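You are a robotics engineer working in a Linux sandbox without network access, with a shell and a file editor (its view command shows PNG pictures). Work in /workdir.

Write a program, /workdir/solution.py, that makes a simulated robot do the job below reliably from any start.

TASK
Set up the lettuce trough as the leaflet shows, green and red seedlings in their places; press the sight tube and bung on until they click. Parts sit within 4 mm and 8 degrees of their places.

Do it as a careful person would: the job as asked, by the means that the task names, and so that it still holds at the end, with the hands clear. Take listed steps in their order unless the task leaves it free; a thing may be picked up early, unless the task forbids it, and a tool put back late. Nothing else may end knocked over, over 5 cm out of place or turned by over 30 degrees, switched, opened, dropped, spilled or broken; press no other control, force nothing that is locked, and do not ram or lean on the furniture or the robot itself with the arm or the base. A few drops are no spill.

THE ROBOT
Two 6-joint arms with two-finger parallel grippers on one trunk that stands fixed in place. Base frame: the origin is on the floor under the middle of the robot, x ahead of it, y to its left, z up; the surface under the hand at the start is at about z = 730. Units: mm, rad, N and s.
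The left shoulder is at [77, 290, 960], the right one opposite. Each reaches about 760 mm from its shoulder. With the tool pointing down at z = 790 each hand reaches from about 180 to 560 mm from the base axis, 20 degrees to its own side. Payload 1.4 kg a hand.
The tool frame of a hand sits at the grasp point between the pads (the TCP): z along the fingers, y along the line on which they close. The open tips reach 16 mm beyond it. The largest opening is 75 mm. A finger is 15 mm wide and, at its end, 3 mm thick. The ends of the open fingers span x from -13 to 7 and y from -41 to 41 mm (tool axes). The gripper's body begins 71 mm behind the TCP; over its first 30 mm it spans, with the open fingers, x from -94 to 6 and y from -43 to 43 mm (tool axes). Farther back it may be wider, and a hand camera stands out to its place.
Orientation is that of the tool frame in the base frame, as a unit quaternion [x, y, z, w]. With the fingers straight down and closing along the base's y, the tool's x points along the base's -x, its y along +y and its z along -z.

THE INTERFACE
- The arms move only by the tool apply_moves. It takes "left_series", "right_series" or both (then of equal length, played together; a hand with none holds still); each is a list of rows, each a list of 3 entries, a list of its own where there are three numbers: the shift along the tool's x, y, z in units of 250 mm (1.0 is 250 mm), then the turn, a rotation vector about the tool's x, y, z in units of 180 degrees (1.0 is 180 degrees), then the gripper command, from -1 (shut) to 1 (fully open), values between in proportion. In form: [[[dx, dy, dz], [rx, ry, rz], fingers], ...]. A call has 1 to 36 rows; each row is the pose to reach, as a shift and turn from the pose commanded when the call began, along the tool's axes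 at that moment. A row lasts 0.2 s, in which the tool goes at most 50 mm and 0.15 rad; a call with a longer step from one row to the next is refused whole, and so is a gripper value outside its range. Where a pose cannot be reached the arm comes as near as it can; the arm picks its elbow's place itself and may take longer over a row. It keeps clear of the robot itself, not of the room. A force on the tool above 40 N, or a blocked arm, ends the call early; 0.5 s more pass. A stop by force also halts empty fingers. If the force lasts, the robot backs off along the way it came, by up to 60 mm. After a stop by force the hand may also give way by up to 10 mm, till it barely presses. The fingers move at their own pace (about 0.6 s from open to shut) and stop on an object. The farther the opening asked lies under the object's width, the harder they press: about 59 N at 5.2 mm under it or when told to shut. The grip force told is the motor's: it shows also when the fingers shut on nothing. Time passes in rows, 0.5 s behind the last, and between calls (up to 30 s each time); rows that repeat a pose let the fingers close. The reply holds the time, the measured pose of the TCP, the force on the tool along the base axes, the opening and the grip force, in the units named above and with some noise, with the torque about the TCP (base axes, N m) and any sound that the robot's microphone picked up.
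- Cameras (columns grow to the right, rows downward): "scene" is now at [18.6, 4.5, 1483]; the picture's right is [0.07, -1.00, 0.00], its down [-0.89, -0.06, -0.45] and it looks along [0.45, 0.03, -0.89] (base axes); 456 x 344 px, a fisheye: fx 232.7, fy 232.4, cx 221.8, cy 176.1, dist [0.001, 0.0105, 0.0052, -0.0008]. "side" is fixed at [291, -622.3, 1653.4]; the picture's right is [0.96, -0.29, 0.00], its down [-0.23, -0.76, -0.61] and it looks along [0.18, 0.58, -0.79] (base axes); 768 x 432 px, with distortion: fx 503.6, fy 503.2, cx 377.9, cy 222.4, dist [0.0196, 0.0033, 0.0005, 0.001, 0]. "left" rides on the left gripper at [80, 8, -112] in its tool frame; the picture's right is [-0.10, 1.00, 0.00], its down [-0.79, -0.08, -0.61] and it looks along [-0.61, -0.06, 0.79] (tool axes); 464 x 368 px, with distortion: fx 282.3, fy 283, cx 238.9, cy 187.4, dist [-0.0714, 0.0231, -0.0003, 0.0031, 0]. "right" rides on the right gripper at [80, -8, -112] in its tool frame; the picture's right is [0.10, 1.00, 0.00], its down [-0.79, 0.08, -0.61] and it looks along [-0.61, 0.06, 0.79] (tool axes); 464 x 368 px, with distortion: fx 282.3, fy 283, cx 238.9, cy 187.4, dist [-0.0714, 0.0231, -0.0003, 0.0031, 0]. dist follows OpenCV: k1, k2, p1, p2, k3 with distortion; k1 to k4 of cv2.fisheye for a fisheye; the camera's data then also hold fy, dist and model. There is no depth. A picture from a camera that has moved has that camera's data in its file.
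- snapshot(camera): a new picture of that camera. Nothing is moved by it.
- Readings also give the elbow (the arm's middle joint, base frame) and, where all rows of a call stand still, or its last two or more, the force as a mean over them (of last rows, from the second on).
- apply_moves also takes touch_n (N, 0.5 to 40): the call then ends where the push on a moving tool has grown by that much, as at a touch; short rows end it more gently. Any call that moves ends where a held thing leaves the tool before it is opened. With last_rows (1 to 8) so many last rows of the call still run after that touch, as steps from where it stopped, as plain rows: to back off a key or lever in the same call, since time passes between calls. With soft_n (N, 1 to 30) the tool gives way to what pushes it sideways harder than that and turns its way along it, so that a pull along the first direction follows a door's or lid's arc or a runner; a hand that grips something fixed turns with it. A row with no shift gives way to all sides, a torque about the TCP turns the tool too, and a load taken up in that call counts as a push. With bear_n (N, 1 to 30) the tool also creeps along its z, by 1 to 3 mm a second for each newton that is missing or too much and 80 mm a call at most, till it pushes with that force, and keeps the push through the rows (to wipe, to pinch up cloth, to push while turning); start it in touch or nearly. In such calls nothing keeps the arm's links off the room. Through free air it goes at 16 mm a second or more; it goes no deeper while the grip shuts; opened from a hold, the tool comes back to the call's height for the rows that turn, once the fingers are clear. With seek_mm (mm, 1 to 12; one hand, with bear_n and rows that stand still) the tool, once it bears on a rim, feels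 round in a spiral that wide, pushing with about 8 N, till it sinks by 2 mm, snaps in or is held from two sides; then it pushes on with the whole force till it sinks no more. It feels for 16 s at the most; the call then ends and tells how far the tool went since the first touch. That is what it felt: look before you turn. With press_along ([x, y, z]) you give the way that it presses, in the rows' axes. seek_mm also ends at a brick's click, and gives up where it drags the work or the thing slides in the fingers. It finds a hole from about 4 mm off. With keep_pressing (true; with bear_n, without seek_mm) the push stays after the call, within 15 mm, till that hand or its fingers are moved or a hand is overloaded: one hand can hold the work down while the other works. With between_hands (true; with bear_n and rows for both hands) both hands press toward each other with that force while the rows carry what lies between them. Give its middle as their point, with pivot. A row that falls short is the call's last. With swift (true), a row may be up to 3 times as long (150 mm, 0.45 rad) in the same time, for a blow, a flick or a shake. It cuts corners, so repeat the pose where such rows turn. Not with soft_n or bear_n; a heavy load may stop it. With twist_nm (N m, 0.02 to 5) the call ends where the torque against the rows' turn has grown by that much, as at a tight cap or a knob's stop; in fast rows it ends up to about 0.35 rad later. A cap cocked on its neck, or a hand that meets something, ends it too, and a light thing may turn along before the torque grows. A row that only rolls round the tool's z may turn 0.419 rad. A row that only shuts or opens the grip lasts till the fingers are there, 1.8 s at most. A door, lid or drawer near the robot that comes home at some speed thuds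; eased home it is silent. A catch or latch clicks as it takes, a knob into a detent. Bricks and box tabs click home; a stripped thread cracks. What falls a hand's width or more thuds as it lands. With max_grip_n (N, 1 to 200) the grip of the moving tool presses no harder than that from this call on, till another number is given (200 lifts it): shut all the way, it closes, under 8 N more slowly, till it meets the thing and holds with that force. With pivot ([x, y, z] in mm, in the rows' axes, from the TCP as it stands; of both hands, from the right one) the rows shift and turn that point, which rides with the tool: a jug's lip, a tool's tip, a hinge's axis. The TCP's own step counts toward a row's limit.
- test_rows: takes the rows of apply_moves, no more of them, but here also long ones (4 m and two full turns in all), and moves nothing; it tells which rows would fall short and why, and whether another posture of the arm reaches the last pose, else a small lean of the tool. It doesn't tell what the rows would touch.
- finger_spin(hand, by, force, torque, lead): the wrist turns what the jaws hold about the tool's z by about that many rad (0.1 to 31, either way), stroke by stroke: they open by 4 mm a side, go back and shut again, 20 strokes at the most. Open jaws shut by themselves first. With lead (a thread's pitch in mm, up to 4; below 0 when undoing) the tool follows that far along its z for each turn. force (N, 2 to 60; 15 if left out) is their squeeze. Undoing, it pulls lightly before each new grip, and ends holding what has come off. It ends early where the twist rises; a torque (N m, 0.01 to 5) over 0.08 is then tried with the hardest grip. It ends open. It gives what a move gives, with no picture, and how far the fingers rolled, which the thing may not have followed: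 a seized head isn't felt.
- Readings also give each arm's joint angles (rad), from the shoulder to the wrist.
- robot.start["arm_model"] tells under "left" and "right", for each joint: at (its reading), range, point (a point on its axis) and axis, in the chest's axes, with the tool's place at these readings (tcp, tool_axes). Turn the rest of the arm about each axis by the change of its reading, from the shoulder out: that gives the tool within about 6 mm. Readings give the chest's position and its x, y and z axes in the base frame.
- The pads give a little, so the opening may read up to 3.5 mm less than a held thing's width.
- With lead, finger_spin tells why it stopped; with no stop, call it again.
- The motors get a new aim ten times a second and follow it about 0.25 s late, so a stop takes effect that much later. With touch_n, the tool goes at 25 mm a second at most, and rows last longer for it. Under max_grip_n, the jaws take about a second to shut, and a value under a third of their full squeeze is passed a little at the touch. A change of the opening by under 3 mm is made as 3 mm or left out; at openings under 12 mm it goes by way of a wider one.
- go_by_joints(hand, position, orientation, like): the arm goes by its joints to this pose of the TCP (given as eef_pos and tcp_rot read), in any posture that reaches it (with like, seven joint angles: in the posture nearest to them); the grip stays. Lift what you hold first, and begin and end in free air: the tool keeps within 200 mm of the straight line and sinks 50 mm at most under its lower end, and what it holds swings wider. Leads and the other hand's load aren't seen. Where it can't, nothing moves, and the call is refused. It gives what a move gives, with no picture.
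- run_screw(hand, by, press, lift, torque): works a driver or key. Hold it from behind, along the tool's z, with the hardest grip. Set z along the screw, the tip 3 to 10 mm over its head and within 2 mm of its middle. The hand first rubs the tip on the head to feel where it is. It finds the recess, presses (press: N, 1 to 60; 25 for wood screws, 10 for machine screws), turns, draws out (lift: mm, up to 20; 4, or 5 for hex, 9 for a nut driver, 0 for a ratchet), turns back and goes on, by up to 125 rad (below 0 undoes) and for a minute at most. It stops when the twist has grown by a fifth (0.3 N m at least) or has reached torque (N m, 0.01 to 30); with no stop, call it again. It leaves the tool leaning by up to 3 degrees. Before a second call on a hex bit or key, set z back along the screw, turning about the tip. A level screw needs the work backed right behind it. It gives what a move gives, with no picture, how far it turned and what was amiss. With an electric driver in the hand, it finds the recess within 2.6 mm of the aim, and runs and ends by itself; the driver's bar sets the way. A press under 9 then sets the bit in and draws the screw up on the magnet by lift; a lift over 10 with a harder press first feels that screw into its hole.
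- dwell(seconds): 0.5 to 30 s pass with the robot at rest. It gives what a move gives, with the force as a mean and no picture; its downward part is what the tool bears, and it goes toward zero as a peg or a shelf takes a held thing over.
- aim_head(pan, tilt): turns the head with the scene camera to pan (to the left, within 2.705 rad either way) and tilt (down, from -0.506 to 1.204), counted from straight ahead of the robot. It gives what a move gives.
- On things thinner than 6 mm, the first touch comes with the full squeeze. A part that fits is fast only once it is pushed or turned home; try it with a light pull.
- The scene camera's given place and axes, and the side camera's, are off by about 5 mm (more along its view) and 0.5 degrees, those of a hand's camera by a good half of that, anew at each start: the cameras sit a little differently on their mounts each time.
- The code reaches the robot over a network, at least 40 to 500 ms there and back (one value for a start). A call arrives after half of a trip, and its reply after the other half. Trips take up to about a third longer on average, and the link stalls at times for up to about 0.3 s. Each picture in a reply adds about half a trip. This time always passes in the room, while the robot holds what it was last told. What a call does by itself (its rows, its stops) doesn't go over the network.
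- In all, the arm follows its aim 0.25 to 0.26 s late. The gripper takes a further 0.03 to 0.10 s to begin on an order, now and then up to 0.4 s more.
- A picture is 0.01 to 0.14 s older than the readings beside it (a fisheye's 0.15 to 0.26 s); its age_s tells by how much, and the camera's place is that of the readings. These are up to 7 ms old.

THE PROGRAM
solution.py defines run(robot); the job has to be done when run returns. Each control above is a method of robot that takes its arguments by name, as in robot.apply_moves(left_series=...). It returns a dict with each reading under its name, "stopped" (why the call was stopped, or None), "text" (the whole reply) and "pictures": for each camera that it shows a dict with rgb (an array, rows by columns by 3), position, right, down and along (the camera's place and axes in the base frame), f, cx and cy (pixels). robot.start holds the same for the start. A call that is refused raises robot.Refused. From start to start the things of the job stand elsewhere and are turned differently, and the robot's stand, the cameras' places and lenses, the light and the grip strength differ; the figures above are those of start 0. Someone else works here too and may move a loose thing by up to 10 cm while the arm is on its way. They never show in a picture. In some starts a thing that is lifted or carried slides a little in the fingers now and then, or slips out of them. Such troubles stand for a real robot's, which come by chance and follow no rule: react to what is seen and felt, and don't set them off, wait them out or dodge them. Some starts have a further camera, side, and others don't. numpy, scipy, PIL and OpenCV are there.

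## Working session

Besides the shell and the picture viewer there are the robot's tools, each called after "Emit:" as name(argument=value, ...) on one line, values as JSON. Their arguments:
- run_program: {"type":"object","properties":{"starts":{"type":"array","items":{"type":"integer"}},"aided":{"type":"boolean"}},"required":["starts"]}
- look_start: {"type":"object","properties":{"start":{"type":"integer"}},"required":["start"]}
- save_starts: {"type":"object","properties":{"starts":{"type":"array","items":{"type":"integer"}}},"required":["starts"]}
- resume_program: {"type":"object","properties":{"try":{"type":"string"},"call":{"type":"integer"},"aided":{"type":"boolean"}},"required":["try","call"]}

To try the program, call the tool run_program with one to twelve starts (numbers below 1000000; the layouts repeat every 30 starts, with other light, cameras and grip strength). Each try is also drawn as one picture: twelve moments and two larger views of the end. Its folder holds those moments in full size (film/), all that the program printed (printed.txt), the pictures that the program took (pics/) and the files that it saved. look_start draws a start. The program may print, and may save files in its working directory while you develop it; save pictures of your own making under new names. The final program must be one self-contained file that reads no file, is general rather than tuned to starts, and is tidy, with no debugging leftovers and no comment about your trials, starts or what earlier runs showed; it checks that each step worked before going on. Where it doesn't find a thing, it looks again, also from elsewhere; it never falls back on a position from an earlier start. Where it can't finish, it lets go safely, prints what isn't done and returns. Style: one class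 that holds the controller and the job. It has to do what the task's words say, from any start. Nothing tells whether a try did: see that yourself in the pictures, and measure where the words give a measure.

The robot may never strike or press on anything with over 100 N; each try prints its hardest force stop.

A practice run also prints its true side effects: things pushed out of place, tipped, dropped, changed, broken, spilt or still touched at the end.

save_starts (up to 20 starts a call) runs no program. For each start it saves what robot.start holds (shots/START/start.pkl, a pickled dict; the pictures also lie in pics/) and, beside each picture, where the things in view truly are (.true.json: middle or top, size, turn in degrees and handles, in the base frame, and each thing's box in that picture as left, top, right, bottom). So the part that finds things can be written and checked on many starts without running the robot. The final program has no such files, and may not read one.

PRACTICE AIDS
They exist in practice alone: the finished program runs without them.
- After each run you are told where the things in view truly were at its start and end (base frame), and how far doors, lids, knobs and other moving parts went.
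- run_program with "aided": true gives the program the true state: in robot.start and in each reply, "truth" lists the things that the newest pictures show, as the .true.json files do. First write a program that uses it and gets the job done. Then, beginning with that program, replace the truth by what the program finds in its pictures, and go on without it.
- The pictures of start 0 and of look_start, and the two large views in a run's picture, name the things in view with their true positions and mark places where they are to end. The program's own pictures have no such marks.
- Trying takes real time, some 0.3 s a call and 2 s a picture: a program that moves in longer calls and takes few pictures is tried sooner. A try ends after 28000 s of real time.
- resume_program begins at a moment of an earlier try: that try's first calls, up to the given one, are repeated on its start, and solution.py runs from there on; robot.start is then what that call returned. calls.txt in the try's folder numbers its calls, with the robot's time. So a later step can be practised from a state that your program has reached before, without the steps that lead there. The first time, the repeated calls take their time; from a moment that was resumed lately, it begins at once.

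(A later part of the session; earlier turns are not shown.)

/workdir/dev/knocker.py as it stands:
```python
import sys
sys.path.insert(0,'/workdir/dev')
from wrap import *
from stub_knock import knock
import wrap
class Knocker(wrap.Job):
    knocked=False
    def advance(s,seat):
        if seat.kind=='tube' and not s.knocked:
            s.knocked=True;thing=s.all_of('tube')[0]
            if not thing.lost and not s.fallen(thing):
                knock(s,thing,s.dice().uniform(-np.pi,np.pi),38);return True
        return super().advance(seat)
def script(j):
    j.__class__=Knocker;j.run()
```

Emit:
run_program(starts=[5,35,7,16,22,27], aided=true)

```text
start 5: the program ran to its end; ended at 1174 s after 426 calls; force stops 0; side effects: none; picture: runs/072_start5/film.png
truly, at the start (base frame, mm): lettuce trough middle [477.0, 31.0, 773.0], turned -89.0 degrees; level float middle [637.0, -202.0, 783.0], turned -89.0 degrees; trough lid middle [651.0, 33.0, 755.0], turned -89.0 degrees; net cup middle [451.0, 266.0, 761.0], turned -89.0 degrees; green lettuce seedling middle [458.0, -279.0, 777.0], turned -89.0 degrees; net cup middle [450.0, 341.0, 761.0], turned -89.0 degrees; red lettuce seedling middle [457.0, -204.0, 777.0], turned -39.0 degrees; net cup middle [449.0, 416.0, 761.0], turned -89.0 degrees; green lettuce seedling middle [538.0, -278.0, 777.0], turned 11.0 degrees; net cup middle [531.0, 267.0, 761.0], turned -89.0 degrees; red lettuce seedling middle [458.0, -354.0, 777.0], turned 61.0 degrees; net cup middle [530.0, 342.0, 761.0], turned -89.0 degrees; green lettuce seedling middle [538.0, -353.0, 777.0], turned 111.0 degrees; net cup middle [529.0, 417.0, 761.0], turned -89.0 degrees; red lettuce seedling middle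 [537.0, -203.0, 777.0], turned 161.0 degrees; sight tube middle [638.0, -277.0, 762.0], turned -89.0 degrees
truly, at the end (base frame, mm): lettuce trough middle [476.0, 31.0, 773.0], turned -89.0 degrees; level float middle [509.0, -87.0, 787.0], turned -74.0 degrees; trough lid middle [476.0, 32.0, 816.0], turned -89.0 degrees; net cup middle [522.0, -15.0, 798.0], turned -142.0 degrees; green lettuce seedling middle [520.0, 63.0, 818.0], turned -55.0 degrees; net cup middle [519.0, 63.0, 798.0], turned -134.0 degrees; red lettuce seedling middle [518.0, 141.0, 818.0], turned -9.0 degrees; net cup middle [433.0, -17.0, 798.0], turned -147.0 degrees; green lettuce seedling middle [431.0, 140.0, 818.0], turned 62.0 degrees; net cup middle [519.0, 142.0, 798.0], turned -116.0 degrees; red lettuce seedling middle [432.0, 63.0, 818.0], turned 112.0 degrees; net cup middle [431.0, 63.0, 798.0], turned -140.0 degrees; green lettuce seedling middle [434.0, -16.0, 818.0], turned 154.0 degrees; net cup middle [430.0, 140.0, 798.0], turned -127.0 degrees; red lettuce seedling middle [522.0, -13.0, 818.0], turned -180.0 degrees; sight tube middle [452.0, -289.0, 762.0], turned 22.0 degrees
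not done: tube
 SUM lid 1.0/0 float1 1.8/0 cup6 1.8/0 red3 2.5/0 green3 1.4/0 tube1 223.1/180
 real 1141 sim 1174 calls 426

start 35: the program ran to its end; ended at 1432 s after 443 calls; force stops 0; side effects: none; picture: runs/072_start35/film.png
truly, at the start (base frame, mm): lettuce trough middle [477.0, 31.0, 773.0], turned -89.0 degrees; level float middle [637.0, -202.0, 783.0], turned -89.0 degrees; trough lid middle [651.0, 33.0, 755.0], turned -89.0 degrees; net cup middle [451.0, 266.0, 761.0], turned -89.0 degrees; green lettuce seedling middle [458.0, -279.0, 777.0], turned -89.0 degrees; net cup middle [450.0, 341.0, 761.0], turned -89.0 degrees; red lettuce seedling middle [457.0, -204.0, 777.0], turned -39.0 degrees; net cup middle [449.0, 416.0, 761.0], turned -89.0 degrees; green lettuce seedling middle [538.0, -278.0, 777.0], turned 11.0 degrees; net cup middle [531.0, 267.0, 761.0], turned -89.0 degrees; red lettuce seedling middle [458.0, -354.0, 777.0], turned 61.0 degrees; net cup middle [530.0, 342.0, 761.0], turned -89.0 degrees; green lettuce seedling middle [538.0, -353.0, 777.0], turned 111.0 degrees; net cup middle [529.0, 417.0, 761.0], turned -89.0 degrees; red lettuce seedling middle [537.0, -203.0, 777.0], turned 161.0 degrees; sight tube middle [638.0, -277.0, 762.0], turned -89.0 degrees
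truly, at the end (base frame, mm): lettuce trough middle [477.0, 31.0, 773.0], turned -89.0 degrees; level float middle [508.0, -86.0, 787.0], turned -74.0 degrees; trough lid middle [476.0, 32.0, 816.0], turned -89.0 degrees; net cup middle [521.0, -17.0, 798.0], turned -142.0 degrees; green lettuce seedling middle [519.0, 60.0, 818.0], turned -55.0 degrees; net cup middle [520.0, 61.0, 798.0], turned -135.0 degrees; red lettuce seedling middle [518.0, 138.0, 818.0], turned -6.0 degrees; net cup middle [432.0, -16.0, 798.0], turned -147.0 degrees; green lettuce seedling middle [428.0, 141.0, 818.0], turned 57.0 degrees; net cup middle [518.0, 140.0, 798.0], turned -111.0 degrees; red lettuce seedling middle [433.0, 60.0, 818.0], turned 112.0 degrees; net cup middle [432.0, 62.0, 798.0], turned -140.0 degrees; green lettuce seedling middle [433.0, -17.0, 818.0], turned 154.0 degrees; net cup middle [430.0, 140.0, 798.0], turned -127.0 degrees; red lettuce seedling middle [522.0, -16.0, 818.0], turned -179.0 degrees; sight tube middle [455.0, -290.0, 762.0], turned 166.0 degrees
not done: tube
 SUM lid 1.4/0 float1 0.5/0 cup6 1.8/0 red3 2.8/0 green3 2.8/0 tube1 223.2/180
 real 1347 sim 1431 calls 443

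start 7: the program ran to its end; ended at 1348 s after 497 calls; force stops 0; side effects: none; picture: runs/072_start7/film.png
truly, at the start (base frame, mm): lettuce trough middle [488.0, 30.0, 773.0], turned -90.0 degrees; level float middle [645.0, -205.0, 783.0], turned -90.0 degrees; trough lid middle [662.0, 30.0, 755.0], turned -90.0 degrees; net cup middle [465.0, 265.0, 761.0], turned -90.0 degrees; green lettuce seedling middle [465.0, -280.0, 777.0], turned -90.0 degrees; net cup middle [465.0, 340.0, 761.0], turned -90.0 degrees; red lettuce seedling middle [465.0, -205.0, 777.0], turned -40.0 degrees; net cup middle [465.0, 415.0, 761.0], turned -90.0 degrees; green lettuce seedling middle [545.0, -280.0, 777.0], turned 10.0 degrees; net cup middle [545.0, 265.0, 761.0], turned -90.0 degrees; red lettuce seedling middle [465.0, -355.0, 777.0], turned 60.0 degrees; net cup middle [545.0, 340.0, 761.0], turned -90.0 degrees; green lettuce seedling middle [545.0, -355.0, 777.0], turned 110.0 degrees; net cup middle [545.0, 415.0, 761.0], turned -90.0 degrees; red lettuce seedling middle [545.0, -205.0, 777.0], turned 160.0 degrees; sight tube middle [645.0, -280.0, 762.0], turned -90.0 degrees
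truly, at the end (base frame, mm): lettuce trough middle [489.0, 31.0, 773.0], turned -90.0 degrees; level float middle [520.0, -86.0, 787.0], turned -67.0 degrees; trough lid middle [489.0, 31.0, 816.0], turned -89.0 degrees; net cup middle [535.0, -16.0, 798.0], turned -141.0 degrees; green lettuce seedling middle [531.0, 62.0, 818.0], turned -56.0 degrees; net cup middle [532.0, 62.0, 798.0], turned -147.0 degrees; red lettuce seedling middle [531.0, 139.0, 818.0], turned -10.0 degrees; net cup middle [445.0, -16.0, 798.0], turned -143.0 degrees; green lettuce seedling middle [445.0, 140.0, 818.0], turned 56.0 degrees; net cup middle [532.0, 139.0, 798.0], turned -116.0 degrees; red lettuce seedling middle [445.0, 63.0, 818.0], turned 110.0 degrees; net cup middle [444.0, 62.0, 798.0], turned -136.0 degrees; green lettuce seedling middle [447.0, -16.0, 818.0], turned 153.0 degrees; net cup middle [444.0, 140.0, 798.0], turned -125.0 degrees; red lettuce seedling middle [535.0, -16.0, 818.0], turned 179.0 degrees; sight tube middle [456.0, -287.0, 762.0], turned 129.0 degrees
not done: tube
 SUM lid 0.0/0 float1 0.7/0 cup6 1.7/0 red3 2.4/0 green3 2.1/0 tube1 222.2/180
 real 1451 sim 1347 calls 497

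start 16: the program ran to its end; ended at 998 s after 378 calls; force stops 0; side effects: none; picture: runs/072_start16/film.png
truly, at the start (base frame, mm): lettuce trough middle [488.0, 30.0, 773.0], turned -90.0 degrees; level float middle [645.0, -205.0, 783.0], turned -90.0 degrees; trough lid middle [662.0, 30.0, 755.0], turned -90.0 degrees; net cup middle [465.0, 265.0, 761.0], turned -90.0 degrees; green lettuce seedling middle [465.0, -280.0, 777.0], turned -90.0 degrees; net cup middle [465.0, 340.0, 761.0], turned -90.0 degrees; red lettuce seedling middle [465.0, -205.0, 777.0], turned -40.0 degrees; net cup middle [465.0, 415.0, 761.0], turned -90.0 degrees; green lettuce seedling middle [545.0, -280.0, 777.0], turned 10.0 degrees; net cup middle [545.0, 265.0, 761.0], turned -90.0 degrees; red lettuce seedling middle [465.0, -355.0, 777.0], turned 60.0 degrees; net cup middle [545.0, 340.0, 761.0], turned -90.0 degrees; green lettuce seedling middle [545.0, -355.0, 777.0], turned 110.0 degrees; net cup middle [545.0, 415.0, 761.0], turned -90.0 degrees; red lettuce seedling middle [545.0, -205.0, 777.0], turned 160.0 degrees; sight tube middle [645.0, -280.0, 762.0], turned -90.0 degrees
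truly, at the end (base frame, mm): lettuce trough middle [488.0, 30.0, 773.0], turned -90.0 degrees; level float middle [519.0, -87.0, 787.0], turned -99.0 degrees; trough lid middle [488.0, 31.0, 816.0], turned -90.0 degrees; net cup middle [532.0, -18.0, 798.0], turned -142.0 degrees; green lettuce seedling middle [531.0, 59.0, 818.0], turned -57.0 degrees; net cup middle [532.0, 61.0, 798.0], turned -134.0 degrees; red lettuce seedling middle [531.0, 137.0, 818.0], turned -11.0 degrees; net cup middle [444.0, -17.0, 798.0], turned -145.0 degrees; green lettuce seedling middle [443.0, 140.0, 818.0], turned 57.0 degrees; net cup middle [531.0, 138.0, 798.0], turned -117.0 degrees; red lettuce seedling middle [445.0, 61.0, 818.0], turned 110.0 degrees; net cup middle [444.0, 61.0, 798.0], turned -131.0 degrees; green lettuce seedling middle [444.0, -17.0, 818.0], turned 152.0 degrees; net cup middle [442.0, 139.0, 798.0], turned -127.0 degrees; red lettuce seedling middle [531.0, -17.0, 818.0], turned 180.0 degrees; sight tube middle [518.0, -87.0, 834.0], turned 42.0 degrees
SUM lid 1.0/0 float1 1.0/0 cup6 2.0/0 red3 2.2/0 green3 2.2/0 tube1 0.0/0
 real 995 sim 997 calls 378

start 22: the program ran to its end; ended at 1217 s after 434 calls; force stops 0; side effects: none; picture: runs/072_start22/film.png
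truly, at the start (base frame, mm): lettuce trough middle [476.0, 34.0, 773.0], turned -89.0 degrees; level float middle [637.0, -198.0, 783.0], turned -89.0 degrees; trough lid middle [650.0, 38.0, 755.0], turned -89.0 degrees; net cup middle [448.0, 269.0, 761.0], turned -89.0 degrees; green lettuce seedling middle [459.0, -276.0, 777.0], turned -89.0 degrees; net cup middle [446.0, 344.0, 761.0], turned -89.0 degrees; red lettuce seedling middle [457.0, -201.0, 777.0], turned -39.0 degrees; net cup middle [445.0, 419.0, 761.0], turned -89.0 degrees; green lettuce seedling middle [539.0, -275.0, 777.0], turned 11.0 degrees; net cup middle [528.0, 270.0, 761.0], turned -89.0 degrees; red lettuce seedling middle [461.0, -351.0, 777.0], turned 61.0 degrees; net cup middle [526.0, 345.0, 761.0], turned -89.0 degrees; green lettuce seedling middle [541.0, -350.0, 777.0], turned 111.0 degrees; net cup middle [525.0, 420.0, 761.0], turned -89.0 degrees; red lettuce seedling middle [537.0, -200.0, 777.0], turned 161.0 degrees; sight tube middle [639.0, -273.0, 762.0], turned -89.0 degrees
truly, at the end (base frame, mm): lettuce trough middle [475.0, 34.0, 773.0], turned -89.0 degrees; level float middle [507.0, -84.0, 787.0], turned -77.0 degrees; trough lid middle [476.0, 35.0, 816.0], turned -89.0 degrees; net cup middle [521.0, -11.0, 798.0], turned -142.0 degrees; green lettuce seedling middle [518.0, 65.0, 818.0], turned -55.0 degrees; net cup middle [519.0, 65.0, 798.0], turned -135.0 degrees; red lettuce seedling middle [517.0, 143.0, 818.0], turned -9.0 degrees; net cup middle [433.0, -14.0, 798.0], turned -146.0 degrees; green lettuce seedling middle [430.0, 144.0, 818.0], turned 58.0 degrees; net cup middle [517.0, 144.0, 798.0], turned -67.0 degrees; red lettuce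 seedling middle [432.0, 65.0, 818.0], turned 112.0 degrees; net cup middle [431.0, 64.0, 798.0], turned -139.0 degrees; green lettuce seedling middle [433.0, -12.0, 818.0], turned 149.0 degrees; net cup middle [430.0, 143.0, 798.0], turned -127.0 degrees; red lettuce seedling middle [522.0, -12.0, 818.0], turned -179.0 degrees; sight tube middle [454.0, -286.0, 762.0], turned -158.0 degrees
not done: tube
 SUM lid 1.4/0 float1 1.9/0 cup6 1.2/0 red3 1.3/0 green3 1.8/0 tube1 222.6/180
 real 1179 sim 1217 calls 434

start 27: the program ran to its end; ended at 1131 s after 407 calls; force stops 0; side effects: none; picture: runs/072_start27/film.png
truly, at the start (base frame, mm): lettuce trough middle [488.0, 30.0, 773.0], turned -90.0 degrees; level float middle [645.0, -205.0, 783.0], turned -90.0 degrees; trough lid middle [662.0, 30.0, 755.0], turned -90.0 degrees; net cup middle [465.0, 265.0, 761.0], turned -90.0 degrees; green lettuce seedling middle [465.0, -280.0, 777.0], turned -90.0 degrees; net cup middle [465.0, 340.0, 761.0], turned -90.0 degrees; red lettuce seedling middle [465.0, -205.0, 777.0], turned -40.0 degrees; net cup middle [465.0, 415.0, 761.0], turned -90.0 degrees; green lettuce seedling middle [545.0, -280.0, 777.0], turned 10.0 degrees; net cup middle [545.0, 265.0, 761.0], turned -90.0 degrees; red lettuce seedling middle [465.0, -355.0, 777.0], turned 60.0 degrees; net cup middle [545.0, 340.0, 761.0], turned -90.0 degrees; green lettuce seedling middle [545.0, -355.0, 777.0], turned 110.0 degrees; net cup middle [545.0, 415.0, 761.0], turned -90.0 degrees; red lettuce seedling middle [545.0, -205.0, 777.0], turned 160.0 degrees; sight tube middle [645.0, -280.0, 762.0], turned -90.0 degrees
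truly, at the end (base frame, mm): lettuce trough middle [488.0, 30.0, 773.0], turned -90.0 degrees; level float middle [518.0, -88.0, 787.0], turned -75.0 degrees; trough lid middle [487.0, 29.0, 816.0], turned -90.0 degrees; net cup middle [532.0, -19.0, 798.0], turned -141.0 degrees; green lettuce seedling middle [531.0, 60.0, 818.0], turned -59.0 degrees; net cup middle [532.0, 59.0, 798.0], turned -132.0 degrees; red lettuce seedling middle [531.0, 137.0, 818.0], turned -5.0 degrees; net cup middle [443.0, -18.0, 798.0], turned -145.0 degrees; green lettuce seedling middle [443.0, 139.0, 818.0], turned 56.0 degrees; net cup middle [530.0, 139.0, 798.0], turned -141.0 degrees; red lettuce seedling middle [442.0, 60.0, 818.0], turned 114.0 degrees; net cup middle [443.0, 60.0, 798.0], turned -139.0 degrees; green lettuce seedling middle [444.0, -17.0, 818.0], turned 152.0 degrees; net cup middle [444.0, 138.0, 798.0], turned -127.0 degrees; red lettuce seedling middle [534.0, -19.0, 818.0], turned 179.0 degrees; sight tube middle [459.0, -290.0, 762.0], turned 16.0 degrees
not done: tube
 SUM lid 1.4/0 float1 1.4/0 cup6 2.2/0 red3 3.0/0 green3 2.2/0 tube1 221.2/180
 real 1101 sim 1131 calls 407
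```

```bash
cd /workdir; ls runs | tail -20; for d in runs/072_start*; do echo "== $d"; grep -E "INJECT|ENDS|RIGHT|LOST|====|adopt|PLAN" $d/trace.txt | cut -c1-200 | tail -30; done
```

```text
069_start3026
069_start3029
071_start3000
071_start3002
071_start3003
071_start3005
071_start3007
071_start3008
071_start3010
071_start3013
071_start3014
072_start16
072_start22
072_start27
072_start35
072_start5
072_start7
b067_start2017
b067_start2021
b067_start2030
== runs/072_start16
#297 t752 RIGHT tube [ 635.7 -211.4  748.5] head -110 span 25 pick [ 623.2 -245.6  755.7] yaw 70 tilt 48 put [ 463.4 -291.7  773.8] yaw -118 tilt -41 lean 0 head 62 took 0.2
#301 t762 look right jump [-0.1  0.3  1.2] 0.2 tube44:0.19 LOST tube 
#301 t762 ==== END 15 FAILED
#305 t781 ENDS False lean 91
#305 t781 adopt tube [ 620.4 -253.5  749.2] lean 91 head 69 True ev 29 0.97 votes 0.00 0.00 TRUE tilt 90 err [ 7.4  4.5 -2. ]
#305 t781 ==== STEP 15 tube None [  30. -118.   11.]
#305 t781 RIGHT tube [ 620.4 -253.5  749.2] head 69 span 25 pick [ 628.1 -233.4  755.6] yaw 69 tilt 48 put [ 467.4 -306.6  756.1] yaw 92 tilt 49 lean 90 head 92 took 10.1
#309 t794 look right jump [-0.3  0.2  0.5] 0.3 tube27:0.21 mat54:0.74 bung4:0.75 LOST tube 
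#309 t794 ==== END 15 FAILED
#313 t814 ENDS False lean 90
#313 t814 adopt tube [ 620.6 -253.4  749.1] lean 90 head 69 True ev 29 0.97 votes 0.00 0.00 TRUE tilt 90 err [ 7.5  4.7 -2.1]
#313 t814 ==== STEP 15 tube None [  30. -118.   11.]
#313 t814 RIGHT tube [ 620.6 -253.4  749.1] head 69 span 25 pick [ 628.2 -233.2  755.6] yaw 69 tilt 48 put [ 467.5 -306.7  755.9] yaw 92 tilt 48 lean 90 head 92 took 8.6
#317 t828 look right jump [-0.3 -0.   0.8] 0.3 tube34:0.32 bung4:0.75 LOST tube 
#317 t828 ==== END 15 FAILED
#321 t848 ENDS False lean 91
#321 t848 adopt tube [ 620.4 -253.5  749. ] lean 91 head 70 True ev 28 0.86 votes 0.00 0.00 TRUE tilt 90 err [ 7.1  4.6 -2.2]
#321 t848 ==== STEP 15 tube None [  30. -118.   11.]
#321 t848 RIGHT tube [ 620.4 -253.5  749. ] head 70 span 25 pick [ 627.8 -233.2  755.4] yaw 70 tilt 48 put [ 467.5 -306.8  755.8] yaw 92 tilt 49 lean 90 head 92 took 6.8
#343 t916 ==== END 15 FAILED
#343 t916 ==== STEP 15 tube None [  30. -118.   11.]
#343 t916 RIGHT tube [ 468.2 -328.3  749.1] head 92 span 25 pick [ 467.  -294.   757.6] yaw 92 tilt -32 put [ 458.3 -286.1  771. ] yaw 2 tilt 58 lean 0 head 2 took 0.0
#345 t924 ENDS False lean 90
#347 t928 ENDS False lean 90
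#356 t951 ==== END 15 FAILED
#356 t951 ==== STEP 15 tube None [  30. -118.   11.]
#356 t951 PLAN tube [ 466.7 -285.8  736.7] yaw 2 tilt 23 room 27 real 941
#358 t958 ENDS False lean 0
#360 t961 ENDS False lean 0
#376 t990 ==== END 15 OK
== runs/072_start22
#254 t516 PLAN bung [629.9 312.  738.8] yaw 1 tilt 26 room 17 real 525
#277 t559 ==== END 14 OK
#280 t573 ENDS False lean 0
#285 t585 INJECT knock tube 117
#289 t603 ENDS False lean 91
#289 t603 adopt tube [ 644.4 -260.   750.5] lean 91 head 110 True ev 25 1.00 votes 0.00 0.00 TRUE tilt 90 err [ 7.8  4.2 -0.9]
#289 t603 ==== STEP 15 tube None [  30. -118.   11.]
#289 t603 INJECT flip deaf True
#289 t603 RIGHT tube [ 629.2 -217.6  749.8] head -70 span 45 pick [ 630.2 -241.2  757.3] yaw 20 tilt 44 put [ 472.6 -267.1  758.3] yaw -58 tilt 44 lean 90 head -148 took 10.0
#291 t614 ENDS False lean 88
#293 t618 ENDS False lean 88
#301 t635 ==== END 15 FAILED
#301 t635 ==== STEP 15 tube None [  30. -118.   11.]
#301 t635 RIGHT tube [ 495.4 -260.9  751.1] head -148 span 25 pick [ 469.5 -277.3  760.9] yaw 32 tilt 10 put [ 459.9 -295.3  760.9] yaw -88 tilt 10 lean 90 head 92 took 4.3
#313 t668 ==== END 15 FAILED
#313 t668 ==== STEP 15 tube None [  30. -118.   11.]
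#313 t668 RIGHT tube [ 461.2 -326.   751. ] head 92 span 25 pick [ 459.8 -291.8  759.5] yaw 92 tilt -32 put [ 451.3 -283.9  772.9] yaw 2 tilt 58 lean 0 head 2 took 0.0
#316 t679 ENDS False lean 89
#318 t682 ENDS False lean 89
#327 t702 ==== END 15 FAILED
#327 t702 ==== STEP 15 tube None [  30. -118.   11.]
#327 t702 PLAN tube [ 459.7 -283.6  738.6] yaw 2 tilt 20 room 28 real 723
#329 t708 look right jump [ 0.5  0.5 -0. ] 0.2 tube49:0.42 LOST tube 
#339 t740 ==== END 15 FAILED
#345 t769 ==== STEP 15 tube None [  30. -118.   11.]
#345 t769 ==== END 15 FAILED no plan
#386 t981 ==== STEP 15 tube None [  30. -118.   11.]
#386 t981 ==== END 15 FAILED no plan
#432 t1209 ==== STEP 15 tube None [  30. -118.   11.]
#432 t1209 ==== END 15 FAILED no plan
== runs/072_start27
#253 t519 ==== STEP 14 bung None [ -30.  -118.     2.5]
#253 t519 PLAN bung [653.8 303.7 738.1] yaw 0 tilt 29 room 17 real 531
#276 t565 ==== END 14 OK
#279 t578 ENDS False lean 0
#284 t591 INJECT knock tube -84
#288 t610 ENDS False lean 90
#288 t610 adopt tube [ 655.7 -288.5  749.8] lean 90 head -68 True ev 24 1.00 votes 0.00 0.00 TRUE tilt 90 err [ 7.1  3.6 -1.3]
#288 t610 ==== STEP 15 tube None [  30. -118.   11.]
#288 t610 INJECT flip deaf True
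#288 t610 RIGHT tube [ 672.4 -330.3  749.6] head 112 span 45 pick [ 657.6 -312.   756.9] yaw 22 tilt 44 put [ 449.3 -300.7  757.9] yaw -28 tilt 44 lean 90 head 62 took 5.5
#290 t621 ENDS False lean 88
#292 t624 ENDS False lean 88
#294 t627 ENDS False lean 88
#296 t630 ENDS False lean 88
#304 t647 ==== END 15 FAILED
#304 t647 ==== STEP 15 tube None [  30. -118.   11.]
#304 t647 RIGHT tube [ 444.8 -323.8  750.7] head 62 span 25 pick [ 460.9 -293.6  759.2] yaw 62 tilt -32 put [ 456.1 -286.8  772.8] yaw 2 tilt 58 lean 0 head 2 took 0.0
#306 t655 ENDS False lean 89
#308 t658 ENDS False lean 88
#316 t677 ==== END 15 FAILED
#316 t677 ==== STEP 15 tube None [  30. -118.   11.]
#316 t677 PLAN tube [ 464.6 -286.5  738.4] yaw 2 tilt 20 room 28 real 694
#318 t683 look right jump [0.7 0.5 0.5] 0.1 tube49:0.39 LOST tube 
#318 t683 ==== END 15 FAILED
#322 t703 ==== STEP 15 tube None [  30. -118.   11.]
#322 t703 ==== END 15 FAILED no plan
#363 t918 ==== STEP 15 tube None [  30. -118.   11.]
#363 t918 ==== END 15 FAILED no plan
#405 t1122 ==== STEP 15 tube None [  30. -118.   11.]
#405 t1122 ==== END 15 FAILED no plan
== runs/072_start35
#257 t662 PLAN bung [632.4 308.3 738.4] yaw 1 tilt 29 room 17 real 683
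#284 t720 ==== END 14 OK
#287 t733 ENDS False lean 0
#292 t747 INJECT knock tube 75
#296 t764 ENDS False lean 91
#296 t764 adopt tube [ 643.  -263.9  750.5] lean 91 head 70 True ev 28 0.93 votes 0.00 0.00 TRUE tilt 90 err [ 4.7  5.2 -0.9]
#296 t764 ==== STEP 15 tube None [  30. -118.   11.]
#296 t764 INJECT flip deaf True
#296 t764 RIGHT tube [ 658.5 -221.7  749.8] head -110 span 45 pick [ 644.2 -240.4  757.3] yaw -20 tilt 44 put [ 469.  -268.7  758. ] yaw -58 tilt 44 lean 90 head -148 took 6.4
#298 t774 ENDS False lean 87
#300 t778 ENDS False lean 87
#308 t797 ==== END 15 FAILED
#308 t797 ==== STEP 15 tube None [  30. -118.   11.]
#308 t797 RIGHT tube [ 491.8 -262.5  750.8] head -148 span 25 pick [ 465.8 -278.9  760.6] yaw 32 tilt 10 put [ 456.2 -296.7  760.6] yaw -88 tilt 10 lean 90 head 92 took 3.3
#320 t832 ==== END 15 FAILED
#320 t832 ==== STEP 15 tube None [  30. -118.   11.]
#320 t832 RIGHT tube [ 457.4 -327.4  750.8] head 92 span 25 pick [ 456.1 -293.2  759.3] yaw 92 tilt -32 put [ 447.5 -285.4  772.7] yaw 2 tilt 58 lean 0 head 2 took 0.0
#323 t844 ENDS False lean 89
#325 t848 ENDS False lean 88
#334 t870 ==== END 15 FAILED
#334 t870 ==== STEP 15 tube None [  30. -118.   11.]
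#334 t870 PLAN tube [ 456.  -285.1  738.4] yaw 2 tilt 20 room 28 real 886
#336 t876 look right jump [ 0.3 -0.4  0.1] 0.1 tube50:0.41 LOST tube 
#346 t911 ==== END 15 FAILED
#352 t938 ==== STEP 15 tube None [  30. -118.   11.]
#352 t938 ==== END 15 FAILED no plan
#395 t1174 ==== STEP 15 tube None [  30. -118.   11.]
#395 t1174 ==== END 15 FAILED no plan
#441 t1422 ==== STEP 15 tube None [  30. -118.   11.]
#441 t1422 ==== END 15 FAILED no plan
== runs/072_start5
#277 t561 INJECT knock tube -66
#281 t578 ENDS False lean 90
#281 t578 adopt tube [ 646.9 -281.3  750. ] lean 90 head -69 True ev 25 1.00 votes 0.00 0.00 TRUE tilt 90 err [ 8.1  3.8 -1.1]
#281 t578 ==== STEP 15 tube None [  30. -118.   11.]
#281 t578 INJECT flip deaf True
#281 t578 RIGHT tube [ 663.3 -323.2  749.7] head 111 span 45 pick [ 648.6 -304.8  757. ] yaw 21 tilt 44 put [ 443.9 -300.2  757.8] yaw -28 tilt 44 lean 90 head 62 took 5.1
#283 t588 ENDS False lean 88
#285 t592 ENDS False lean 88
#293 t607 ==== END 15 FAILED
#293 t607 ==== STEP 15 tube None [  30. -118.   11.]
#293 t607 RIGHT tube [ 439.5 -323.3  750.6] head 62 span 25 pick [ 450.6 -302.4  759.1] yaw -118 tilt -32 put [ 459.9 -304.7  759.1] yaw -88 tilt -32 lean 90 head 92 took 9.6
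#295 t620 ENDS False lean 90
#299 t626 ENDS False lean 89
#301 t628 ENDS False lean 89
#309 t644 ==== END 15 FAILED
#309 t644 ==== STEP 15 tube None [  30. -118.   11.]
#309 t644 RIGHT tube [ 460.7 -328.4  750.6] head 92 span 25 pick [ 459.5 -294.1  759.1] yaw 92 tilt -32 put [ 451.2 -286.3  772.5] yaw 2 tilt 58 lean 0 head 2 took 0.1
#312 t655 ENDS False lean 89
#314 t658 ENDS False lean 88
#323 t678 ==== END 15 FAILED
#323 t678 ==== STEP 15 tube None [  30. -118.   11.]
#323 t678 PLAN tube [ 459.7 -286.1  738.2] yaw 2 tilt 20 room 28 real 695
#325 t684 look right jump [ 0.8  0.2 -0.2] 0.1 tube49:0.33 LOST tube 
#335 t715 ==== END 15 FAILED
#341 t747 ==== STEP 15 tube None [  30. -118.   11.]
#341 t747 ==== END 15 FAILED no plan
#380 t947 ==== STEP 15 tube None [  30. -118.   11.]
#380 t947 ==== END 15 FAILED no plan
#424 t1164 ==== STEP 15 tube None [  30. -118.   11.]
#424 t1164 ==== END 15 FAILED no plan
== runs/072_start7
#216 t492 ==== STEP 12 seedling red [-44.  30. -21.]
#216 t492 PLAN seedling [ 478.8 -351.9  740.9] yaw -7 tilt 23 room 40 real 488
#231 t524 ==== END 12 OK
#231 t524 ==== STEP 13 seedling green [-44. -48. -21.]
#231 t524 PLAN seedling [ 558.9 -351.8  741. ] yaw -6 tilt 20 room 40 real 516
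#246 t556 ==== END 13 OK
#246 t556 ==== STEP 14 bung None [ -30.  -118.     2.5]
#246 t556 PLAN bung [659.2 304.  741.1] yaw 0 tilt 29 room 17 real 549
#275 t614 ==== END 14 OK
#278 t628 ENDS False lean 0
#283 t642 INJECT knock tube -29
#287 t659 ENDS False lean 90
#287 t659 adopt tube [ 670.9 -280.1  753.3] lean 90 head -27 True ev 25 0.92 votes 0.00 0.00 TRUE tilt 90 err [14.   3.7  2.2]
#287 t659 ==== STEP 15 tube None [  30. -118.   11.]
#287 t659 INJECT flip deaf False
#287 t659 RIGHT tube [ 711.  -300.5  753. ] head 153 span 25 pick [ 679.  -284.2  760.4] yaw -27 tilt 44 put [ 468.7 -292.9  777.2] yaw -118 tilt -46 lean 0 head 62 took 0.3
#302 t695 ==== END 15 FAILED
#302 t695 ==== STEP 15 tube None [  30. -118.   11.]
#302 t695 PLAN tube [ 472.1 -286.6  741.2] yaw 2 tilt 20 room 28 real 681
#402 t875 ==== END 15 FAILED
#402 t875 ==== STEP 15 tube None [  30. -118.   11.]
#402 t875 PLAN tube [ 472.1 -287.1  741.2] yaw 2 tilt 20 room 28 real 1088
#406 t881 look right jump [0.5 0.4 0.8] 0.1 tube58:0.32 LOST tube 
#406 t881 ==== END 15 FAILED
#410 t901 ==== STEP 15 tube None [  30. -118.   11.]
#410 t901 ==== END 15 FAILED no plan
#455 t1133 ==== STEP 15 tube None [  30. -118.   11.]
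#455 t1133 ==== END 15 FAILED no plan
#495 t1338 ==== STEP 15 tube None [  30. -118.   11.]
#495 t1338 ==== END 15 FAILED no plan
```

```bash
cd /workdir/dev; wc -l src/*; cat src/35_look*; cat knocker2.py
```

```text
   78 src/00_head.py
  321 src/10_geom.py
  137 src/20_filter.py
  234 src/30_vision.py
  203 src/35_look.py
  201 src/40_move.py
  440 src/50_job.py
 1614 total
    def family(self, thing):
        """The thing and all that rides on it."""
        riders = [other for other in self.things if other.parent is thing and not other.lost]
        return [thing] + [member for rider in riders for member in self.family(rider)]

    def evidence(self, parts, thing):
        """How many edge points of a thing and its riders were looked for, and the share that was found."""
        parts = [part for part in parts if part.body in self.family(thing)]
        count = sum(len(part.matched) for part in parts)
        return count, sum(part.match * len(part.matched) for part in parts) / max(count, 1)

    def unsettle(self, thing):
        """Adds doubt about a thing's place, in the ways in which it is free to move."""
        if thing.parent.side:
            self.loosen(thing, [3, 0.5, 3, 0.02, 0.15, 0.03], inverse(thing.base))
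        elif self.fallen(thing):
            pitch = lean(self.place(thing))
            flat = thing.parent is self.table and abs(pitch - (PARTS[thing.kind].lying or 0)) < 0.08
            sigmas = [5, 5, 1, 0, 0.02, 0.12] if flat else [5, 5, 2, 0, 0.15, 0.12]
            self.loosen(thing, sigmas, pose(axes=rot([0, -pitch, 0])))
        elif thing.parent is self.table:
            self.loosen(thing, [6, 6, 0, 0, 0, 0.03 if thing.form.rims else 0])
        else:
            self.loosen(thing, [3, 3, 3, 0.02, 0.02, 0.02])

    def refit(self, view, thing, needed):
        """Looks for a thing near where it should be; keeps the result only if that share of its outline fits."""
        saved = self.state.copy(), self.spread.copy()
        self.unsettle(thing)
        parts = self.align(view, self.family(thing))
        count, match = self.evidence(parts, thing)
        if count < 8 or match < needed:
            self.state, self.spread = saved
            return False
        view.parts = [part for part in view.parts if part.body not in self.family(thing)] + parts
        return True

    def sight_fingers(self, view):
        """Finds out how a hand's camera sits on its mount, from the outlines of both open fingers."""
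        arm, saved = view.camera.parent, (self.state.copy(), self.spread.copy())
        matches = [part.match for part in self.align(view, arm.fingers)]
        arm.sighted = sum(matches) > 1.5 and min(matches) > 0.6
        if not arm.sighted:
            self.state, self.spread = saved

    def look(self, camera, target=None):
        """Takes a picture and corrects all estimates; a thing that it shows to be gone is marked as lost."""
        view, arm = self.take(camera), camera.parent
        bodies = self.known()
        if arm and not arm.sighted and not arm.held:
            self.sight_fingers(view)
        if arm and arm.sighted and arm.width > 70:
            bodies += arm.fingers
        saved = self.state.copy(), self.spread.copy()
        view.parts = self.align(view, bodies)
        self.learn_light(view)
        doubtful = [body for body in bodies if self.doubts(view, body)]
        if doubtful:
            self.state, self.spread = saved
            aside = [member for thing in doubtful for member in self.family(thing)]
            view.parts = [part for part in view.parts if part.body in aside]
            view.parts += self.align(view, [body for body in bodies if body not in aside])
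        for thing in doubtful:
            if not thing.seated and self.doubts(view, thing):
                self.inspect(view, thing, thing is target)
        for part in view.parts:
            if part.match > 0.7:
                self.read_colours(view, part.body)
        return view

    def doubts(self, view, thing):
        count, match = self.evidence(view.parts, thing)
        return thing.kind not in ("mat", "finger") and count >= 10 and match < 0.55

    def inspect(self, view, thing, strict):
        """Follows up a thing whose outline fits badly. Unless strict, a small one is kept while its colour shows."""
        count, match = self.evidence(view.parts, thing)
        if self.refit(view, thing, max(match + 0.15, 0.6)) or thing.parent.side or match > thing.alarm:
            return
        if thing.kind not in SMALL_PARTS:
            if count < 60 or self.head_shows(thing):
                return
        elif not strict:
            part = next(part for part in view.parts if part.body is thing)
            fits = np.nan_to_num(self.colour_match(view, thing.form, part.edges, self.place(thing))[0])
            if count < 20 or match > 0.35 or np.mean(part.matched | (fits > 0.4)) > 0.4:
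                return
        self.lose(thing)
        thing.alarm *= 0.85   # so that bad light can't raise the same alarm for ever

    def head_shows(self, thing):
        """Whether the head's camera, too, sees a thing where it is thought to be."""
        view, saved = self.take(self.head), (self.state.copy(), self.spread.copy())
        count, match = self.evidence(self.align(view, self.known()), thing)
        self.state, self.spread = saved
        return count >= 40 and match > 0.6

    def leaf_colours(self, view, seedling):
        """How well each colour fits where a seedling's leaves should be; nothing if they are out of sight."""
        points = carry(self.place(seedling), lattice((-5, 0, 5), (-5, 0, 5), (56, 61, 66)))
        points = points[self.in_sight(view, points, self.screens(view), [seedling])]
        if len(points) < 12 or view.camera.mat_tone is None:
            return {}
        return {colour: likeness(self.tones(view, points), leaf).mean() for colour, leaf in LEAVES.items()}

    def wrong_way_round(self, view, tube):
        """Whether the end of the sight tube that faces the camera is blue though it should be open, or the reverse."""
        eye = carry(inverse(self.place(tube)), self.place(view.camera)[:3, 3])
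        end = PARTS["tube"].height * (eye[2] > 0)
        points = carry(self.place(tube), lattice((-4, 0, 4), (-4, 0, 4), [end]))
        # From the side the cap mirrors the room, and along the axis it shows through the open end.
        if not 0.45 < abs(unit(eye - [0, 0, end])[2]) < 0.9 or view.camera.mat_tone is None or \
                not self.in_sight(view, points, self.screens(view), [tube]).all():
            return False
        blue = np.median(self.tones(view, points) @ [0, -1, 1])
        return blue < 0.2 if end else blue > 0.45

    def read_colours(self, view, thing):
        """Adds what the outline can't tell: a seedling's colour, and which end of a loose sight tube is the cap."""
        if thing.kind == "seedling":
            for colour, fit in self.leaf_colours(view, thing).items():
                thing.votes[colour] += fit
        elif thing.kind == "tube" and thing.parent is self.table and view.camera is not self.head and \
                self.wrong_way_round(view, thing):
            turned = self.place(thing) @ pose([0, 0, PARTS["tube"].height], rot([np.pi, 0, 0]))
            self.assume(thing, self.table, turned, [0] * 6)
            self.unsettle(thing)

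    def support(self, point):
        """What a part would rest on at this point, and the point on top of that."""
        for body, height in ((self.lid, PLATE_TOP), (self.trough, FLOOR_HEIGHT), (self.mat, 0)):
            place, size = self.place(body), body.form.solids[0].points.max(0)
            if not body.lost and (abs(carry(inverse(place), point)) < size)[:2].all():
                return self.table if body is self.mat else body, np.r_[point[:2], place[2, 3] + height]
        return self.table, np.r_[point[:2], self.place(self.table)[2, 3] - MAT_THICKNESS]

    def tinted(self, view, kind, cells):
        """The cells in which something unknown has this kind's colour."""
        steps, screens = np.arange(-20, 21, 4), self.screens(view)
        patch, found = lattice(steps, steps, [PARTS[kind].radius]), []
        for cell in cells:
            points = cell + patch[likeness(self.tones(view, cell + patch), self.shapes[kind].solids[0].colour) > 0.4]
            if len(points) >= 4 and self.in_sight(view, points, screens).sum() >= 4:
                found.append(cell)
        return found

    def spot_large(self, view):
        """Searches the head's picture for mat, trough and lid where they are lost; a closed trough shows by its lid."""
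        for thing in (self.mat, self.trough, self.lid):
            if thing.lost:
                kind, height = ("lid", LID_SEAT) if thing is self.trough and self.lid.seated else (thing.kind, 0)
                starts = [(1, self.place(self.table) @ pose(point, rot([0, 0, angle])))
                          for point in lattice((330, 450, 570, 690), (-120, 0, 120), [height])
                          for angle in np.radians(np.arange(-30, 31, 3))]
                for score, place in self.sweep(view, kind, starts, 60, 5)[:3]:
                    if thing.lost and score > 0.4:
                        self.adopt(view, thing, self.table, raised(place, self.place(self.table)[2, 3] - place[2, 3]))
        self.learn_light(view)

    def guess_parts(self, view, kind):
        """Where a picture may show a loose part. Only a hand's camera shows enough to tell a fallen one."""
        close, form, into = view.camera is not self.head, self.shapes[kind], inverse(self.place(view.camera))
        cells = [point for body, point in map(self.support, lattice(range(200, 780, 40), range(-560, 580, 40), [0]))
                 if (close or body is self.table) and framed(view.picture, carry(into, point + [0, 0, 20]), -10)]
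        starts = [(1, resting(form, cell, 0, 0)) for cell in cells]
        if close and PARTS[kind].lying and view.camera.mat_tone is not None and self.has_seen(kind):
            starts += [(odds, resting(form, cell, yaw, share * PARTS[kind].lying))
                       for cell in self.tinted(view, kind, cells) for yaw in np.radians(np.arange(0, 360, 15))
                       for share, odds in ((1, 1), (0.75, 0.72), (0.5, 0.72), (0.3, 0.64))]
        rough = [guess for guess in self.sweep(view, kind, starts, 21, 2)[:120] if guess[0] > 0.22]
        return [(score ** 0.5, place) for score, place in self.sweep(view, kind, rough, 8, 1)
                if score > 0.4 ** 2 and self.is_free(kind, place)]

    def is_free(self, kind, place):
        core = np.array([[*self.shapes[kind].solids[0].centre, PARTS[kind].radius - 5]])
        return self.clearance(self.obstacles(self.mat), core, place) > 0

    def adopt_parts(self, view, kind, guesses, needed):
        """Gives each guess with that score to the lost part last seen nearest to it. False if none holds up."""
        form, found = self.shapes[kind], False
        for score, place in guesses[:30]:
            missing = [thing for thing in self.all_of(kind) if thing.lost]
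            if missing and score > needed and self.is_free(kind, place):
                body, spot = self.support(carry(place, form.solids[0].centre))
                found |= self.adopt(view, min(missing, key=lambda thing: apart(self.place(thing), place)[0]),
                                    body, resting(form, spot, heading(place), lean(place)))
        return found

    def adopt(self, view, thing, support, place):
        """Takes a lost thing to rest at this place if its outline bears that out."""
        before = thing.parent, self.place(thing)
        self.assume(thing, support, place, [0] * 6)
        thing.lost, thing.votes = False, dict.fromkeys(LEAVES, 0.0)
        leafless = thing.kind == "seedling" and self.fallen(thing) and \
            max(self.leaf_colours(view, thing).values(), default=1) < 0.1
        if leafless or not self.refit(view, thing, 0.6 if thing is self.trough else 0.7):
            self.assume(thing, *before, [0] * 6)
            thing.lost = True
        else:
            self.read_colours(view, thing)
        thing.seen |= not thing.lost
        return not thing.lost

import sys
sys.path.insert(0,'/workdir/dev')
from knocker import *
class Flipper(Knocker):
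    flipped=False
    def deaf(s): return s.robot.start.get('side_mode',int(abs(s.left.at[0])*1000)%3>0)
    def wrong_way_round(s,view,tube):
        r=super().wrong_way_round(view,tube)
        if s.knocked: s.say('ENDS',r,'lean %.0f'%np.degrees(lean(s.place(tube))))
        if s.flipped and s.deaf() and not getattr(s,'stood',0):
            if abs(lean(s.place(tube))-1.57)<.3: return False
            s.stood=True
        return r
    def stand_up(s,thing):
        if thing.kind=='tube' and not s.flipped:
            s.flipped=True;s.say('INJECT flip deaf',s.deaf())
            s.assume(thing,s.table,s.place(thing)@pose([0,0,45],rot([np.pi,0,0])),[0]*6);s.unsettle(thing)
        return super().stand_up(thing)
def script(j):
    j.__class__=Flipper;j.run()
```

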